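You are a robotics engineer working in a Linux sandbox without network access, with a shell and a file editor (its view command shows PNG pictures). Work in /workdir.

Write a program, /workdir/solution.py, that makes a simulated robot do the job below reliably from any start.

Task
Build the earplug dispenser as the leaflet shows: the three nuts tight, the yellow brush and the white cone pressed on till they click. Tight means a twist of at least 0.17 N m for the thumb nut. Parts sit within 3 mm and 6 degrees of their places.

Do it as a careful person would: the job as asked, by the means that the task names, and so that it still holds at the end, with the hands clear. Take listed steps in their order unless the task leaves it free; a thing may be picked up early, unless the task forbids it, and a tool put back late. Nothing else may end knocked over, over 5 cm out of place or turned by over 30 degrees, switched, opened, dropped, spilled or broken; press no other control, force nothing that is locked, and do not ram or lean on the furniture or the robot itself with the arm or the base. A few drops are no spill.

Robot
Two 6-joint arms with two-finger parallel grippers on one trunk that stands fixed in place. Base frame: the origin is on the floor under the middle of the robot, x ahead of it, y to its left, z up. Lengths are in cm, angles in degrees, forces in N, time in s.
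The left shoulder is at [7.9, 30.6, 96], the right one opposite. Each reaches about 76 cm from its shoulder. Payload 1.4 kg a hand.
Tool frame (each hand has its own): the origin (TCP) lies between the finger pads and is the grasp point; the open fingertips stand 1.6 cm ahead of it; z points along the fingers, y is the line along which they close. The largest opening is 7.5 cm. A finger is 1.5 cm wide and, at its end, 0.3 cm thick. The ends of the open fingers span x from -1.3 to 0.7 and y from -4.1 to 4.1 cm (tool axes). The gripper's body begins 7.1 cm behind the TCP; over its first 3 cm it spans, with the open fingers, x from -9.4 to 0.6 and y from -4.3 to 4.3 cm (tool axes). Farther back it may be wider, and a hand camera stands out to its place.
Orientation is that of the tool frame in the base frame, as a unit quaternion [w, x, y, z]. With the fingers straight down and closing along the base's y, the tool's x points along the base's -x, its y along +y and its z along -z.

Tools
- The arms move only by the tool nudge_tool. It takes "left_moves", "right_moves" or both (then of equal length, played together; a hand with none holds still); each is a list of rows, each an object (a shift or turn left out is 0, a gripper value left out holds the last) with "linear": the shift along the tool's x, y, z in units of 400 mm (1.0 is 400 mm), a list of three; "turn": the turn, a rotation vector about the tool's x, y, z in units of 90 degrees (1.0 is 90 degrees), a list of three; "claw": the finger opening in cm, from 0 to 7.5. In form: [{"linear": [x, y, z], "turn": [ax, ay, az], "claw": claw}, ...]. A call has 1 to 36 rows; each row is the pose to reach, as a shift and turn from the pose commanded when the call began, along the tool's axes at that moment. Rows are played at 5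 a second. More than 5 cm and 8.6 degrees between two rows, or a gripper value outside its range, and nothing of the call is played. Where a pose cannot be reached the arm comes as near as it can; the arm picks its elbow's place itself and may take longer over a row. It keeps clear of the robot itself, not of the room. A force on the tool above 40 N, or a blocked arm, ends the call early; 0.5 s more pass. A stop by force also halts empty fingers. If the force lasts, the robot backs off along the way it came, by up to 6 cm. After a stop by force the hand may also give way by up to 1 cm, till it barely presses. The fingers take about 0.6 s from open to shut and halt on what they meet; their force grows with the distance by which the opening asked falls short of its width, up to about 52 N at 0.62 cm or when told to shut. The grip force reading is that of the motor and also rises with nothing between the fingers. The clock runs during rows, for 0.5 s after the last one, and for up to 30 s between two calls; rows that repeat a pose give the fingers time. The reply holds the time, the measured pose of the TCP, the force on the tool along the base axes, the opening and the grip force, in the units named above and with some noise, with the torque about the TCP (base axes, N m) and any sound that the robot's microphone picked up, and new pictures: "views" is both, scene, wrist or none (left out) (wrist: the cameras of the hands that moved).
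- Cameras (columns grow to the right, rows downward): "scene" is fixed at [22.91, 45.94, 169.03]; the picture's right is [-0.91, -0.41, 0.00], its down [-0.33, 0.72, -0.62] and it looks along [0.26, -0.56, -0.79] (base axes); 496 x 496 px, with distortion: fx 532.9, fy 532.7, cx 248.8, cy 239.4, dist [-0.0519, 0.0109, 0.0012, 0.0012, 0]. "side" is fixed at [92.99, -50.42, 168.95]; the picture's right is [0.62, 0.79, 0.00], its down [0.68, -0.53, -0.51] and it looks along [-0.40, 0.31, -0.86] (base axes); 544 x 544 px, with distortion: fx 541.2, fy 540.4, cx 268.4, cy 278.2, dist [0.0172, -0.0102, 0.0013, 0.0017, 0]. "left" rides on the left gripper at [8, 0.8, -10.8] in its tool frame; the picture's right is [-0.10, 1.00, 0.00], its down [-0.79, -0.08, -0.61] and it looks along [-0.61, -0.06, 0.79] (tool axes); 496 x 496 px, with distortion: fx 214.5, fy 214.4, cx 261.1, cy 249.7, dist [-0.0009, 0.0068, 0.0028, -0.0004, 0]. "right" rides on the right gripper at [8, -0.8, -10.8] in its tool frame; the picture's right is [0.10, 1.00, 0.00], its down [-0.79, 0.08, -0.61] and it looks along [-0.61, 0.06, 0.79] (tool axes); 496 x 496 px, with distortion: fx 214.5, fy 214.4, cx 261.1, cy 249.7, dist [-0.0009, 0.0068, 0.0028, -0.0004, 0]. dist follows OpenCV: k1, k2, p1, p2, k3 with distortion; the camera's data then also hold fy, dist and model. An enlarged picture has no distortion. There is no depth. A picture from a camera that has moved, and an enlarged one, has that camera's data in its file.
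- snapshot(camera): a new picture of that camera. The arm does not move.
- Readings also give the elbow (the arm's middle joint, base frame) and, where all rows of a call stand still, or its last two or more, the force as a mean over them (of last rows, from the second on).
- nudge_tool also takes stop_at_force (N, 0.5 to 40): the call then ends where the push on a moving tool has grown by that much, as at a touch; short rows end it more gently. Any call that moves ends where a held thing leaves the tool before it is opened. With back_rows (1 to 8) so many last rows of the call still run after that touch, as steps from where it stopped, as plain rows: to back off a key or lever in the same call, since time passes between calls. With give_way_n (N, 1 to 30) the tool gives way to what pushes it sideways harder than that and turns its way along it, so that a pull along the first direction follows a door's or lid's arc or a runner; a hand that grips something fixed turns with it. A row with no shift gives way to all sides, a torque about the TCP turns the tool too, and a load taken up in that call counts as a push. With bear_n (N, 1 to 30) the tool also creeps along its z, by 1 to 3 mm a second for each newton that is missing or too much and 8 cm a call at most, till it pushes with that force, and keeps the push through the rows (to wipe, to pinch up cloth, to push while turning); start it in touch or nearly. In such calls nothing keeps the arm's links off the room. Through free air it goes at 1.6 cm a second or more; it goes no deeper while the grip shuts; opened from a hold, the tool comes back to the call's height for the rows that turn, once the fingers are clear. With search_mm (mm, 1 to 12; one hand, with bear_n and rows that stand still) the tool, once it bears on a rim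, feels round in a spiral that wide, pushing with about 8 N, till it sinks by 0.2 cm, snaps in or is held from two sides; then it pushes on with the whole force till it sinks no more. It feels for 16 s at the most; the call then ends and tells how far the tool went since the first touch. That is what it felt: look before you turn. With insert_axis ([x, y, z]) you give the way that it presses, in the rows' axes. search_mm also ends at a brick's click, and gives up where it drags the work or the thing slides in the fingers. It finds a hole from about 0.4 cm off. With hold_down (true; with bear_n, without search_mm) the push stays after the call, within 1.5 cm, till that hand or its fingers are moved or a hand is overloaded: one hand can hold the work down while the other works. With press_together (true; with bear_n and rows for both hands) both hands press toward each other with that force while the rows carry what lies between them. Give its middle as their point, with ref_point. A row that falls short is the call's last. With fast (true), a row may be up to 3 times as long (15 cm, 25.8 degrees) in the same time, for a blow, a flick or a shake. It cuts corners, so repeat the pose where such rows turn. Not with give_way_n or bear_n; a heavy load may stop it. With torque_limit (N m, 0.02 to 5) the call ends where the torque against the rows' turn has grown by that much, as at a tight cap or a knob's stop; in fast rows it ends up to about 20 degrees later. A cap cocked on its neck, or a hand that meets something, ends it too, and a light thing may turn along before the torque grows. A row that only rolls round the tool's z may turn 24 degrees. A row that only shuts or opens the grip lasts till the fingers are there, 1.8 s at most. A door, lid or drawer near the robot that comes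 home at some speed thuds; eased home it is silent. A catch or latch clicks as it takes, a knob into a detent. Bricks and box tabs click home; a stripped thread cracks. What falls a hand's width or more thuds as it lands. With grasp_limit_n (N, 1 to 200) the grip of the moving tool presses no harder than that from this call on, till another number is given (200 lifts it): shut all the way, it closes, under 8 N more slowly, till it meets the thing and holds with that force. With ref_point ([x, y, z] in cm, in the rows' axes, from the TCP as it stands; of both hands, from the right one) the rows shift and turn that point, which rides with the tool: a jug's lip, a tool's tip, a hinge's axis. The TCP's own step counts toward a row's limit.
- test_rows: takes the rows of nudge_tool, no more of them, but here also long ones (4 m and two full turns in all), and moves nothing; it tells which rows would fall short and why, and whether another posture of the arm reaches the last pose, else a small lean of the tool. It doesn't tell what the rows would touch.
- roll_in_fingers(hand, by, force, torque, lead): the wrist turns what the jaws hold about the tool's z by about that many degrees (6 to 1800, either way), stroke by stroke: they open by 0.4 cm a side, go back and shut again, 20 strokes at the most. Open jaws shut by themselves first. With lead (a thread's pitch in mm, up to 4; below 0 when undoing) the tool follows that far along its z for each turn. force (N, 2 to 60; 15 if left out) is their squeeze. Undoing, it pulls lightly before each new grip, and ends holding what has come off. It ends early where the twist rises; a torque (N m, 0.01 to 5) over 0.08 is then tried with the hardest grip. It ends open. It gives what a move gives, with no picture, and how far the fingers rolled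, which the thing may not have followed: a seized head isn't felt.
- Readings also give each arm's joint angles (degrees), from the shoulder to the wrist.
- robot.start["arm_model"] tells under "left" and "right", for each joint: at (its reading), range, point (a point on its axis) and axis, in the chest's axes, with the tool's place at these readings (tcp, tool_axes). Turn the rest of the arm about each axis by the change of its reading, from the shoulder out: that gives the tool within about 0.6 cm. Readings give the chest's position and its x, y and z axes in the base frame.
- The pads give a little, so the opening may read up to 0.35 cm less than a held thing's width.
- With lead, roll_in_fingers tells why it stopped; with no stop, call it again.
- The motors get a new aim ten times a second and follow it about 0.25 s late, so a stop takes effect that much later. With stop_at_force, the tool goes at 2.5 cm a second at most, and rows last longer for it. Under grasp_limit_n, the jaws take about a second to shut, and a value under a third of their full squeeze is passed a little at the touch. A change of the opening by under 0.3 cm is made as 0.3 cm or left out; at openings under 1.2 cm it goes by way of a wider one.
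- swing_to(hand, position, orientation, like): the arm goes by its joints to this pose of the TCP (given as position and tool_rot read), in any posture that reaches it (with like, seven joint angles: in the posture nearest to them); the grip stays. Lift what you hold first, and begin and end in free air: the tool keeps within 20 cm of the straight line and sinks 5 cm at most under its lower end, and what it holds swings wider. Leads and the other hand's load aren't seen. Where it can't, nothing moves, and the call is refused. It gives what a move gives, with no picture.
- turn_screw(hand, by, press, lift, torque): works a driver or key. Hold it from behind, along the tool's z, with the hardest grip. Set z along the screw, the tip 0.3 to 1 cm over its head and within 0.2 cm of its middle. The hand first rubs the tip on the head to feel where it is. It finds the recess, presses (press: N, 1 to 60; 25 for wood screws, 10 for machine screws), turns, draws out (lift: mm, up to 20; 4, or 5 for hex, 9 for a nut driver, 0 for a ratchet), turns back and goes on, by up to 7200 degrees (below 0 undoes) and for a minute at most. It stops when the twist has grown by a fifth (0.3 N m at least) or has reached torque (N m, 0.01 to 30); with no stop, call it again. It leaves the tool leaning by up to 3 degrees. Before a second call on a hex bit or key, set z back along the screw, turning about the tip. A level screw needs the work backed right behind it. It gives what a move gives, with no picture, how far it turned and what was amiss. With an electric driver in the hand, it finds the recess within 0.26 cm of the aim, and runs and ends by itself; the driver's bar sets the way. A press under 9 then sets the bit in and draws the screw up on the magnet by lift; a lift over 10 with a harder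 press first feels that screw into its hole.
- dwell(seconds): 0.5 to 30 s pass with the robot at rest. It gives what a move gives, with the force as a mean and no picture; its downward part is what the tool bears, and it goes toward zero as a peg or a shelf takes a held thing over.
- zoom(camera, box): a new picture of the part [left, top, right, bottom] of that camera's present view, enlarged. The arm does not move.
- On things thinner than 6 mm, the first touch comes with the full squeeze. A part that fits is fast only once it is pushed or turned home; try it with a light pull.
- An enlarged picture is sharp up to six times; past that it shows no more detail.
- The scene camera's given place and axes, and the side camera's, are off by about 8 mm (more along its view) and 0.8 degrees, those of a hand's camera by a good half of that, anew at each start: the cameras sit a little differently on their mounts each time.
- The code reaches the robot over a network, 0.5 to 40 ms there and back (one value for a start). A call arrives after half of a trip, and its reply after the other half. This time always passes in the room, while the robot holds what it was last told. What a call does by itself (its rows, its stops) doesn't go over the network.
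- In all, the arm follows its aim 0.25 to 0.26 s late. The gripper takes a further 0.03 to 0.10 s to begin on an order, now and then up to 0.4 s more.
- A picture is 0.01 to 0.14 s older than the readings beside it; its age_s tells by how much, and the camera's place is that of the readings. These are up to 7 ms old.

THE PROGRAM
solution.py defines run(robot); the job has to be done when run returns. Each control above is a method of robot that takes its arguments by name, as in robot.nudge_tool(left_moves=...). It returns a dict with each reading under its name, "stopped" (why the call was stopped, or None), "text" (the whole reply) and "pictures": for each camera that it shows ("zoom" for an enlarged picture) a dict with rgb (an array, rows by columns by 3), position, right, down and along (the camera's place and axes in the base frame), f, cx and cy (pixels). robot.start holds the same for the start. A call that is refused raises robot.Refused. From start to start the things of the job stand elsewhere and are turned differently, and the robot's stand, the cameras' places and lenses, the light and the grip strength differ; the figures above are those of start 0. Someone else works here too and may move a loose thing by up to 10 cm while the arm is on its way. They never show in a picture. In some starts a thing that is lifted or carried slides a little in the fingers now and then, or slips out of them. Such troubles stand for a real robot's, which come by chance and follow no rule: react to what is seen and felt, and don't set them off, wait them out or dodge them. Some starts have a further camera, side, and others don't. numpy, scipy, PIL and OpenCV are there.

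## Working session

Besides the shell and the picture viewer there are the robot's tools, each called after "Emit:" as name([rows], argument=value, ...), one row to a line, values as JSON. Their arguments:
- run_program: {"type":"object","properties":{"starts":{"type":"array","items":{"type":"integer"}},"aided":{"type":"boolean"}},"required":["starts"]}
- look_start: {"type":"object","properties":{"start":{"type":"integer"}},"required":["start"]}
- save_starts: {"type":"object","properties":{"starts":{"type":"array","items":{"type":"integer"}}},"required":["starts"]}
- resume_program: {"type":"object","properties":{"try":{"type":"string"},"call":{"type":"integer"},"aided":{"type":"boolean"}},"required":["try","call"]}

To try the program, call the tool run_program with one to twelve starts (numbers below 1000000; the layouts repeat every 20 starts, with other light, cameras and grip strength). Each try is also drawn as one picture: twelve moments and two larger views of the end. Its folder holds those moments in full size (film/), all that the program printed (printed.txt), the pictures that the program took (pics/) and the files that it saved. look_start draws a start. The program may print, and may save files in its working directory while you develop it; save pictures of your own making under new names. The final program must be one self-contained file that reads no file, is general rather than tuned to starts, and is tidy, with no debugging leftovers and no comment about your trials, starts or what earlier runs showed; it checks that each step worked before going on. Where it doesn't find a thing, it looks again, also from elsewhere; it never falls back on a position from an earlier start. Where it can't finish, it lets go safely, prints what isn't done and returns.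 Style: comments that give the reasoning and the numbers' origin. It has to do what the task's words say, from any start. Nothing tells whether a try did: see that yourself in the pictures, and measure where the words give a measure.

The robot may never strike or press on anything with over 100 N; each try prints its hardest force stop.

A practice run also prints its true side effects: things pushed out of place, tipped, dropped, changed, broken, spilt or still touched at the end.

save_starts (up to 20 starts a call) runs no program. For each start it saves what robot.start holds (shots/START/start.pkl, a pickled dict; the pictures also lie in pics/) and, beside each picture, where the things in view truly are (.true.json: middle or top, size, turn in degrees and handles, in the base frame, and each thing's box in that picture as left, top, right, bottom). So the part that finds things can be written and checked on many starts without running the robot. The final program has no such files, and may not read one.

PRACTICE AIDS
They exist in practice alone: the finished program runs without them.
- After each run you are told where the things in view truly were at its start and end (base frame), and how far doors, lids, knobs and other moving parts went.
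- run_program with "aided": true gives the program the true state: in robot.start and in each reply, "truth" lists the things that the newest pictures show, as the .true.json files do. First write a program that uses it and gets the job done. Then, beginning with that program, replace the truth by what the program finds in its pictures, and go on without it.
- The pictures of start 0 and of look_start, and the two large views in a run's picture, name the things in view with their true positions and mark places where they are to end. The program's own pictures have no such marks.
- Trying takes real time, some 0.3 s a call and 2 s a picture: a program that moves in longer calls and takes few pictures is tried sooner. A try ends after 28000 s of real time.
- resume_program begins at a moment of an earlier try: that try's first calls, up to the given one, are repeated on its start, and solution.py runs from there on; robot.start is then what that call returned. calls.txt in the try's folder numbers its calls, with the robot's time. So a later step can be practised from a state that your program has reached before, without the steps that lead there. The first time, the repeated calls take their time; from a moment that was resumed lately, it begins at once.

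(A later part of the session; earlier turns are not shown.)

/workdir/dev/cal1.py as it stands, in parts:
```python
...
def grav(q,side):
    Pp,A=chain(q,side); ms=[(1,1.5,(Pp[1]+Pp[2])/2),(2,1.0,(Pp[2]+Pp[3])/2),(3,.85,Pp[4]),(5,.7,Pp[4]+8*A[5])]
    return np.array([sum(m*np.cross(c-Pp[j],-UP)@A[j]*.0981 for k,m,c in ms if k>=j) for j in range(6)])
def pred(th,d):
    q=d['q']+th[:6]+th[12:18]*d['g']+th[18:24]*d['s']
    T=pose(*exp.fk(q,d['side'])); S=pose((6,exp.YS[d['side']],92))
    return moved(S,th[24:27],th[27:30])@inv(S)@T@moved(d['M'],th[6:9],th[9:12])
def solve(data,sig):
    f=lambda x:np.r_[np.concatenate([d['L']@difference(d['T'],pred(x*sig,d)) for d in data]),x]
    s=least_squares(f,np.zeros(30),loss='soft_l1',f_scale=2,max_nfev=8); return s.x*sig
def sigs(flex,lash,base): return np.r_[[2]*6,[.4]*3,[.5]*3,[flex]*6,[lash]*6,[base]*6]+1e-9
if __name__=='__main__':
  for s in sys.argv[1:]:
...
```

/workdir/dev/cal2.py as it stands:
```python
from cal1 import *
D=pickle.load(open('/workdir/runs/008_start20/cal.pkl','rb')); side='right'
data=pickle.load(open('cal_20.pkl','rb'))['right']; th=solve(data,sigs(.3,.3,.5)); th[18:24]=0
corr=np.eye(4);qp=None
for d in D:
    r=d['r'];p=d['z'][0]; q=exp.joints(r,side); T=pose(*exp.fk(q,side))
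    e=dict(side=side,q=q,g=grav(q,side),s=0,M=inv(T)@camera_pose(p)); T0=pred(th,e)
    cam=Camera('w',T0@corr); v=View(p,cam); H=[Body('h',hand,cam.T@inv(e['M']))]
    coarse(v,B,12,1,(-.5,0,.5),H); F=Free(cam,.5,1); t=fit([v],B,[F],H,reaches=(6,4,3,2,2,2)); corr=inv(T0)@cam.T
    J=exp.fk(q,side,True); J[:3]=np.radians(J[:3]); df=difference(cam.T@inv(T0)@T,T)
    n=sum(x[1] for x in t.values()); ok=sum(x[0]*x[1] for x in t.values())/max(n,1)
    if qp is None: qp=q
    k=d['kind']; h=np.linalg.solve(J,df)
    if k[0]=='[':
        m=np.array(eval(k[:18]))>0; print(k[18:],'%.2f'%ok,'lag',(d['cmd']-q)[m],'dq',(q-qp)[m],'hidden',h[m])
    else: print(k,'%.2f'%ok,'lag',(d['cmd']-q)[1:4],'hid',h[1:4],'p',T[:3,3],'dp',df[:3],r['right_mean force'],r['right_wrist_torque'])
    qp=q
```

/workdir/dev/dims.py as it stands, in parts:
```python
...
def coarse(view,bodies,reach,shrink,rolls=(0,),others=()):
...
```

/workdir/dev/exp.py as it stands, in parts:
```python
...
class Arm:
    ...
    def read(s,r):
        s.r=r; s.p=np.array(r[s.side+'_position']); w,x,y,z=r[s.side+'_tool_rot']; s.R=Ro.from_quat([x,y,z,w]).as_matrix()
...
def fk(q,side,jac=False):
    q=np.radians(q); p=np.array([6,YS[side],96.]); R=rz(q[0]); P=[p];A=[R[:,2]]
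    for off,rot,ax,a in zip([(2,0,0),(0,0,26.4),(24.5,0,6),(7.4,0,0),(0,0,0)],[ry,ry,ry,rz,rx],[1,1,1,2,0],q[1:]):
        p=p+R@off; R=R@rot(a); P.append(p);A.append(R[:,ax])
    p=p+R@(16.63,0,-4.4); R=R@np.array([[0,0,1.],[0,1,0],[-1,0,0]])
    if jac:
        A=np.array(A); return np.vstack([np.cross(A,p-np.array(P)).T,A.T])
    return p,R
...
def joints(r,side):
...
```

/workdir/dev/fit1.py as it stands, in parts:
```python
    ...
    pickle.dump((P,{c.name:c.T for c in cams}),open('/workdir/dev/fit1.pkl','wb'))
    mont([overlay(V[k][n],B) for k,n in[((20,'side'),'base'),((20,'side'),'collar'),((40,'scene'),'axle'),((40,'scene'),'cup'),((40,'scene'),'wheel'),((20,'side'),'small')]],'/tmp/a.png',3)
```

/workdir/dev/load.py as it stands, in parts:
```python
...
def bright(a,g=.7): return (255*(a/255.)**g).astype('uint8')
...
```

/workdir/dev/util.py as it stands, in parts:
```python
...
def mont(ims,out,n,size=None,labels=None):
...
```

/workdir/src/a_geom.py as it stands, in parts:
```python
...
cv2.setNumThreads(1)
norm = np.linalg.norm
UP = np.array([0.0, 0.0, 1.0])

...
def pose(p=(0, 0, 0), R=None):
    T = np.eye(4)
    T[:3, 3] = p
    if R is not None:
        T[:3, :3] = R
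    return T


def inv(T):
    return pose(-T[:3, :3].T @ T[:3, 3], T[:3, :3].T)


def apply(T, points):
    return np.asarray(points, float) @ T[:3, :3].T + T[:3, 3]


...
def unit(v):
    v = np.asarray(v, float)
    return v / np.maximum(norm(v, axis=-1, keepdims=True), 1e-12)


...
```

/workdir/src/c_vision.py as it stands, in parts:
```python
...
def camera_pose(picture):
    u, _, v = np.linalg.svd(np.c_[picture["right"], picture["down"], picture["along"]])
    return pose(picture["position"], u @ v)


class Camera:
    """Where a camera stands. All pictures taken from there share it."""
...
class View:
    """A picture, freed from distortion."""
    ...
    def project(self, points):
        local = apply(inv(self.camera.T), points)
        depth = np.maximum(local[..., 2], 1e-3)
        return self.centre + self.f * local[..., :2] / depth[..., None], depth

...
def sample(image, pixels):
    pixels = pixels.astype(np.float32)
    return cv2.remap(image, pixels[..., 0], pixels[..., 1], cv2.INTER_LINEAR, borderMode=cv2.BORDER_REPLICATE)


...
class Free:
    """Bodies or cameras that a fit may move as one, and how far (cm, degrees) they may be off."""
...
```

```bash
cd /workdir/dev; python3 - <<'EOF'
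s=open('../src/a_geom.py').read()
s=s.replace('''def inv(T):
    return pose(-T[:3, :3].T @ T[:3, 3], T[:3, :3].T)


''','').replace("norm = np.linalg.norm\n","norm, inv = np.linalg.norm, np.linalg.inv\n")
open('../src/a_geom.py','w').write(s)
EOF
python3 cal2.py | tail -n +13
```

```text
 -0.7 0.84 lag [-0.38] dq [-0.01] hidden [0.46]
 0.0 0.84 lag [-0.06] dq [0.06] hidden [0.4]
 0.7 0.84 lag [0.16] dq [0.23] hidden [0.16]
 0.0 0.85 lag [0.04] dq [-0.04] hidden [0.24]
 3.0 0.84 lag [1.03 0.97] dq [1.52 1.43] hidden [-0.37 -0.09]
 0.7 0.84 lag [0.59 0.55] dq [0.01 0.01] hidden [-0.31 -0.06]
 0.0 0.84 lag [0.03 0.1 ] dq [-0.03 -0.1 ] hidden [-0.26 -0.01]
 -0.7 0.84 lag [-0.48 -0.54] dq [-0.11 -0.02] hidden [-0.16 -0.  ]
 0.0 0.84 lag [-0.11 -0.01] dq [0.11 0.01] hidden [-0.21 -0.03]
 0.7 0.84 lag [0.58 0.47] dq [0.02 0.09] hidden [-0.28 -0.07]
 -1.3 0.85 lag [-0.7  -0.54] dq [-0.4 -0.5] hidden [-0.07  0.05]
 -1.3 0.85 lag [-0.78 -0.62] dq [-0.32 -0.42] hidden [-0.07  0.06]
 -1.3 0.85 lag [-0.82 -0.56] dq [-0.28 -0.48] hidden [-0.07  0.09]
 -1.3 0.84 lag [-0.9  -0.52] dq [-0.21 -0.52] hidden [-0.07  0.06]
 -3.0 0.85 lag [-0.65 -0.88] dq [-1.9  -1.52] hidden [-0.06  0.07]
 -0.7 0.85 lag [-0.6  -0.56] dq [0. 0.] hidden [-0.06  0.07]
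 0.0 0.85 lag [-0.1  -0.07] dq [0.1  0.07] hidden [-0.18 -0.  ]
 0.7 0.85 lag [0.57 0.53] dq [0.03 0.03] hidden [-0.21 -0.11]
 0.0 0.85 lag [0.04 0.02] dq [-0.04 -0.02] hidden [-0.19 -0.05]
 3.0 0.80 lag [1.21 0.76 1.3 ] dq [4.19 2.24 2.6 ] hidden [-0.42  0.59 -0.6 ]
 0.7 0.81 lag [1.18 0.74 0.7 ] dq [ 0.08 -0.04  0.21] hidden [-0.4   0.51 -0.52]
 0.0 0.81 lag [ 0.13 -0.03  0.  ] dq [-0.13  0.03 -0.  ] hidden [-0.28  0.46 -0.49]
 -0.7 0.80 lag [-1.19 -0.63 -0.94] dq [-0.07 -0.07  0.03] hidden [-0.22  0.52 -0.49]
 0.0 0.80 lag [-0.06  0.    0.01] dq [ 0.06 -0.   -0.01] hidden [-0.32  0.56 -0.52]
 0.7 0.80 lag [1.13 0.65 0.92] dq [ 0.13  0.05 -0.01] hidden [-0.33  0.49 -0.54]
 -1.3 0.81 lag [-2.04 -1.22 -1.28] dq [-0.3  -0.08 -0.41] hidden [-0.17  0.64 -0.56]
 -1.3 0.81 lag [-2.04 -0.78 -1.28] dq [-0.3  -0.52 -0.41] hidden [-0.17  0.6  -0.54]
 -1.3 0.81 lag [-2.25 -1.25 -1.43] dq [-0.09 -0.05 -0.26] hidden [-0.14  0.58 -0.52]
 -1.3 0.81 lag [-2.18 -0.86 -1.36] dq [-0.16 -0.44 -0.33] hidden [-0.16  0.57 -0.5 ]
 -3.0 0.82 lag [-1.85 -0.99 -1.38] dq [-3.55 -2.01 -2.52] hidden [-0.23  0.63 -0.49]
 -0.7 0.82 lag [-1.27 -0.53 -0.83] dq [ 0.01 -0.17 -0.08] hidden [-0.35  0.67 -0.5 ]
 0.0 0.82 lag [-0.1   0.05  0.  ] dq [ 0.1  -0.05 -0.  ] hidden [-0.45  0.71 -0.52]
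 0.7 0.82 lag [1.22 0.61 0.93] dq [ 0.04  0.09 -0.02] hidden [-0.54  0.69 -0.53]
 0.0 0.82 lag [ 0.02  0.07 -0.01] dq [-0.02 -0.07  0.01] hidden [-0.4   0.68 -0.55]
down 0.80 lag [ 0.48  1.01 -1.45] hid [ 0.07 -0.06 -0.18] p [ 49.9  -12.86  78.67] dp [ 0.11 -0.03  0.  ] [1.85, 0.08, 1.04] [-0.06, 0.04, 0.02]
down 0.81 lag [ 1.43  1.17 -1.57] hid [-0.02 -0.03 -0.17] p [ 50.23 -12.69  78.47] dp [ 0.11 -0.02  0.05] [0.36, -0.15, 1.84] [-0.05, 0.05, 0.04]
down 0.81 lag [ 1.24  1.15 -1.49] hid [-0.07 -0.02 -0.16] p [ 50.21 -12.7   77.82] dp [ 0.12 -0.03  0.09] [0.34, -0.02, 1.77] [-0.04, 0.07, 0.02]
down 0.82 lag [ 1.64  1.16 -1.78] hid [-0.07 -0.11  0.01] p [ 50.24 -12.67  77.59] dp [ 0.12 -0.04  0.11] [-0.16, -0.57, 4.1] [-0.03, 0.06, 0.05]
down 0.81 lag [ 2.29  1.26 -2.53] hid [-0.15 -0.07  0.01] p [ 50.24 -12.66  77.54] dp [ 0.12 -0.05  0.15] [-2.0, -1.55, 7.42] [-0.04, 0.06, 0.05]
down 0.81 lag [ 3.01  1.27 -3.25] hid [-0.25  0.01  0.01] p [ 50.22 -12.67  77.51] dp [ 0.1  -0.05  0.19] [-3.11, -2.36, 10.0] [-0.05, 0.08, 0.03]
F2 0.81 lag [0.81 0.47 0.74] hid [-0.01 -0.09 -0.1 ] p [ 50.25 -12.76  77.63] dp [0.1  0.03 0.06] [-2.21, -0.78, 6.43] [-0.01, -0.05, 0.03]
F4 0.83 lag [1.41 0.86 1.73] hid [-0.06 -0.09 -0.14] p [ 50.24 -12.81  77.58] dp [0.11 0.08 0.11] [-1.53, -0.35, 4.94] [0.03, -0.13, -0.02]
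F8 0.83 lag [2.55 1.61 2.96] hid [-0.16 -0.06 -0.25] p [ 49.85 -12.9   77.31] dp [0.17 0.11 0.19] [-0.53, 0.26, 6.02] [0.0, -0.09, 0.03]
F12 0.84 lag [3.59 2.24 4.23] hid [-0.17 -0.13 -0.3 ] p [ 49.39 -13.06  76.92] dp [0.23 0.13 0.23] [0.22, 0.05, 10.55] [0.01, 0.0, 0.0]
F16 0.84 lag [4.71 3.05 6.17] hid [-0.35 -0.03 -0.46] p [ 49.3  -13.04  76.77] dp [0.31 0.09 0.35] [1.77, 0.35, 14.41] [0.01, 0.07, -0.01]
F20 0.84 lag [5.9  3.84 7.86] hid [-0.46 -0.1  -0.69] p [ 49.17 -13.17  76.64] dp [0.45 0.22 0.49] [-0.06, 0.35, 17.5] [0.03, 0.0, 0.0]
F24 0.85 lag [7.14 4.27 9.85] hid [-0.52 -0.42 -0.79] p [ 48.87 -13.19  76.4 ] dp [0.75 0.24 0.7 ] [1.48, 0.44, 20.85] [0.01, 0.02, 0.03]
F16 0.68 lag [4.72 3.08 6.02] hid [-0.35 -0.23 -0.25] p [ 49.27 -13.07  76.77] dp [0.35 0.13 0.41] [-0.58, -0.45, 16.29] [0.04, -0.02, 0.03]
F8 0.83 lag [2.37 1.44 2.37] hid [-0.09 -0.07 -0.26] p [ 49.45 -13.    77.01] dp [0.16 0.09 0.14] [-1.59, -0.5, 10.12] [0.0, -0.03, 0.0]
F4 0.84 lag [1.14 0.65 0.45] hid [-0.02 -0.   -0.25] p [ 49.53 -13.04  77.08] dp [0.09 0.07 0.05] [-1.04, -0.75, 5.86] [0.0, 0.0, 0.01]
F0 0.83 lag [-0.   -0.13 -1.51] hid [ 0.11 -0.07 -0.16] p [ 49.61 -13.01  77.23] dp [ 0.06  0.03 -0.03] [-0.8, -0.64, 0.87] [0.01, 0.02, 0.0]
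```

```bash
cd /workdir/dev
cat > fing1.py <<'EOF'
from cal1 import *
def extcal(Z,c):
    cam=Camera(c,camera_pose(Z[c,'full'])); full=View(Z[c,'full'],cam)
    coarse(full,B,24,1,(-1,0,1)); F=Free(cam,1,1); fit([full],B,[F],reaches=(4,3,2,2))
    fit([View(Z[c,n],cam) for n in('base','l','r')],B,[F],reaches=(6,4,3,2,2)); return cam
def rect(v,T,axes,off,rng,n=500,g=1):
    (a0,a1),(b0,b1)=rng; A,Bb=np.meshgrid(np.linspace(a0,a1,n),np.linspace(b0,b1,n)); X=np.zeros((n,n,3))+off; X[...,axes[0]]=A;X[...,axes[1]]=Bb
    im=bright(sample(v.rgb,v.project(apply(T,X))[0]),.45);o=im.copy()
    for k in range(int(np.ceil(a0)),int(a1)+1,g):
        u=int((k-a0)/(a1-a0)*(n-1)); cv2.line(o,(u,0),(u,n),(0,0,255)); cv2.putText(im,str(k),(u,10),0,.35,(255,255,0))
    for k in range(int(np.ceil(b0)),int(b1)+1,g):
        u=int((k-b0)/(b1-b0)*(n-1)); cv2.line(o,(0,u),(n,u),(0,0,255)); cv2.putText(im,str(k),(0,u),0,.35,(255,255,0))
    return cv2.addWeighted(im,.8,o,.2,0)
if __name__=='__main__':
    D,Z=pickle.load(open('/workdir/runs/007_start20/cal.pkl','rb')); cams={c:extcal(Z,c) for c in('scene','side')}
    H=[d for d in D if d['kind']=='hand']; data=pickle.load(open('cal_20.pkl','rb'))['right']; th=solve(data,sigs(.3,.3,.5)); th[6:12]=0; ims=[]
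    for i,c,k,sg,ax in[(2,'scene',0,1,0),(3,'scene',0,1,0),(2,'side',0,1,0),(3,'scene',1,0,0),(2,'side',1,0,0),(4,'scene',1,0,1)]:
        d=H[i];q=exp.joints(d['r'],'right'); T=pred(th,dict(side='right',q=q,g=grav(q,'right'),s=np.clip((d['cmd']-q)/[.55,1.8,1.3,1.5,.85,.8],-1,1),M=np.eye(4)))
        e=apply(inv(T),cams[c].T[:3,3]); w=d['r']['right_gripper_width']; print(unit(e),w)
        ims.append(rect(View(d[c][k],cams[c]),T,(ax,2),(-8.5*ax,np.sign(e[1])*w/2*sg,0),[((-7,3),(-7.5,2.5)),((-15,11),(-23,3)),((-9,9),(-14,4))][k+ax],g=1+k-ax))
    mont(ims,'/tmp/a.png',3)
EOF
python3 fing1.py
```

```text
[0.01 0.96 0.28] 6.02
[-0.01 -0.94  0.34] 0.0
[-0.46  0.76 -0.46] 6.02
[-0.01 -0.94  0.34] 0.0
[-0.46  0.76 -0.46] 6.02
[-0.77 -0.05  0.64] 1.6
```

View /tmp/a.png

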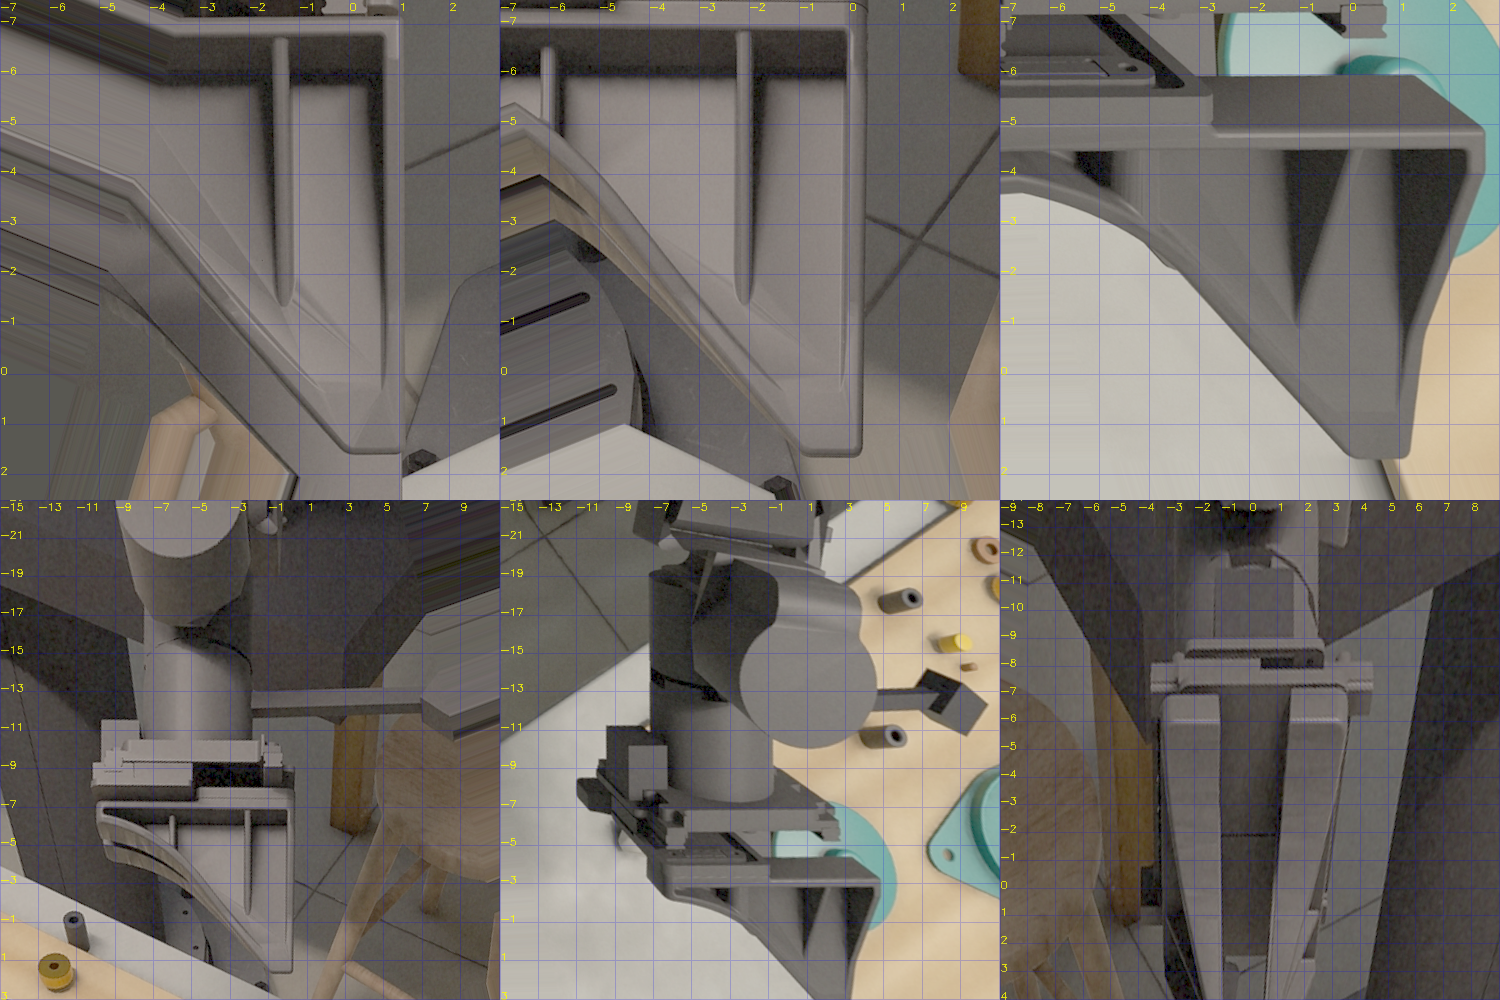

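```bash
cd /workdir; ls; ls src dev runs
```

```text
dev
pics
runs
shots
solution.py
src
start0
dev:
cal1.py
cal2.py
cal_0.pkl
cal_20.pkl
cal_41.pkl
cal_62.pkl
dims.py
exp.py
fing1.py
fit1.pkl
fit1.py
kin0.py
load.py
util.py
wr1.py

runs:
002_start0
004_start0
004_start20
004_start40
004_start60
005_start0
005_start20
006_start0
007_start0
007_start20
007_start41
007_start62
008_start20

src:
a_geom.py
c_vision.py
```

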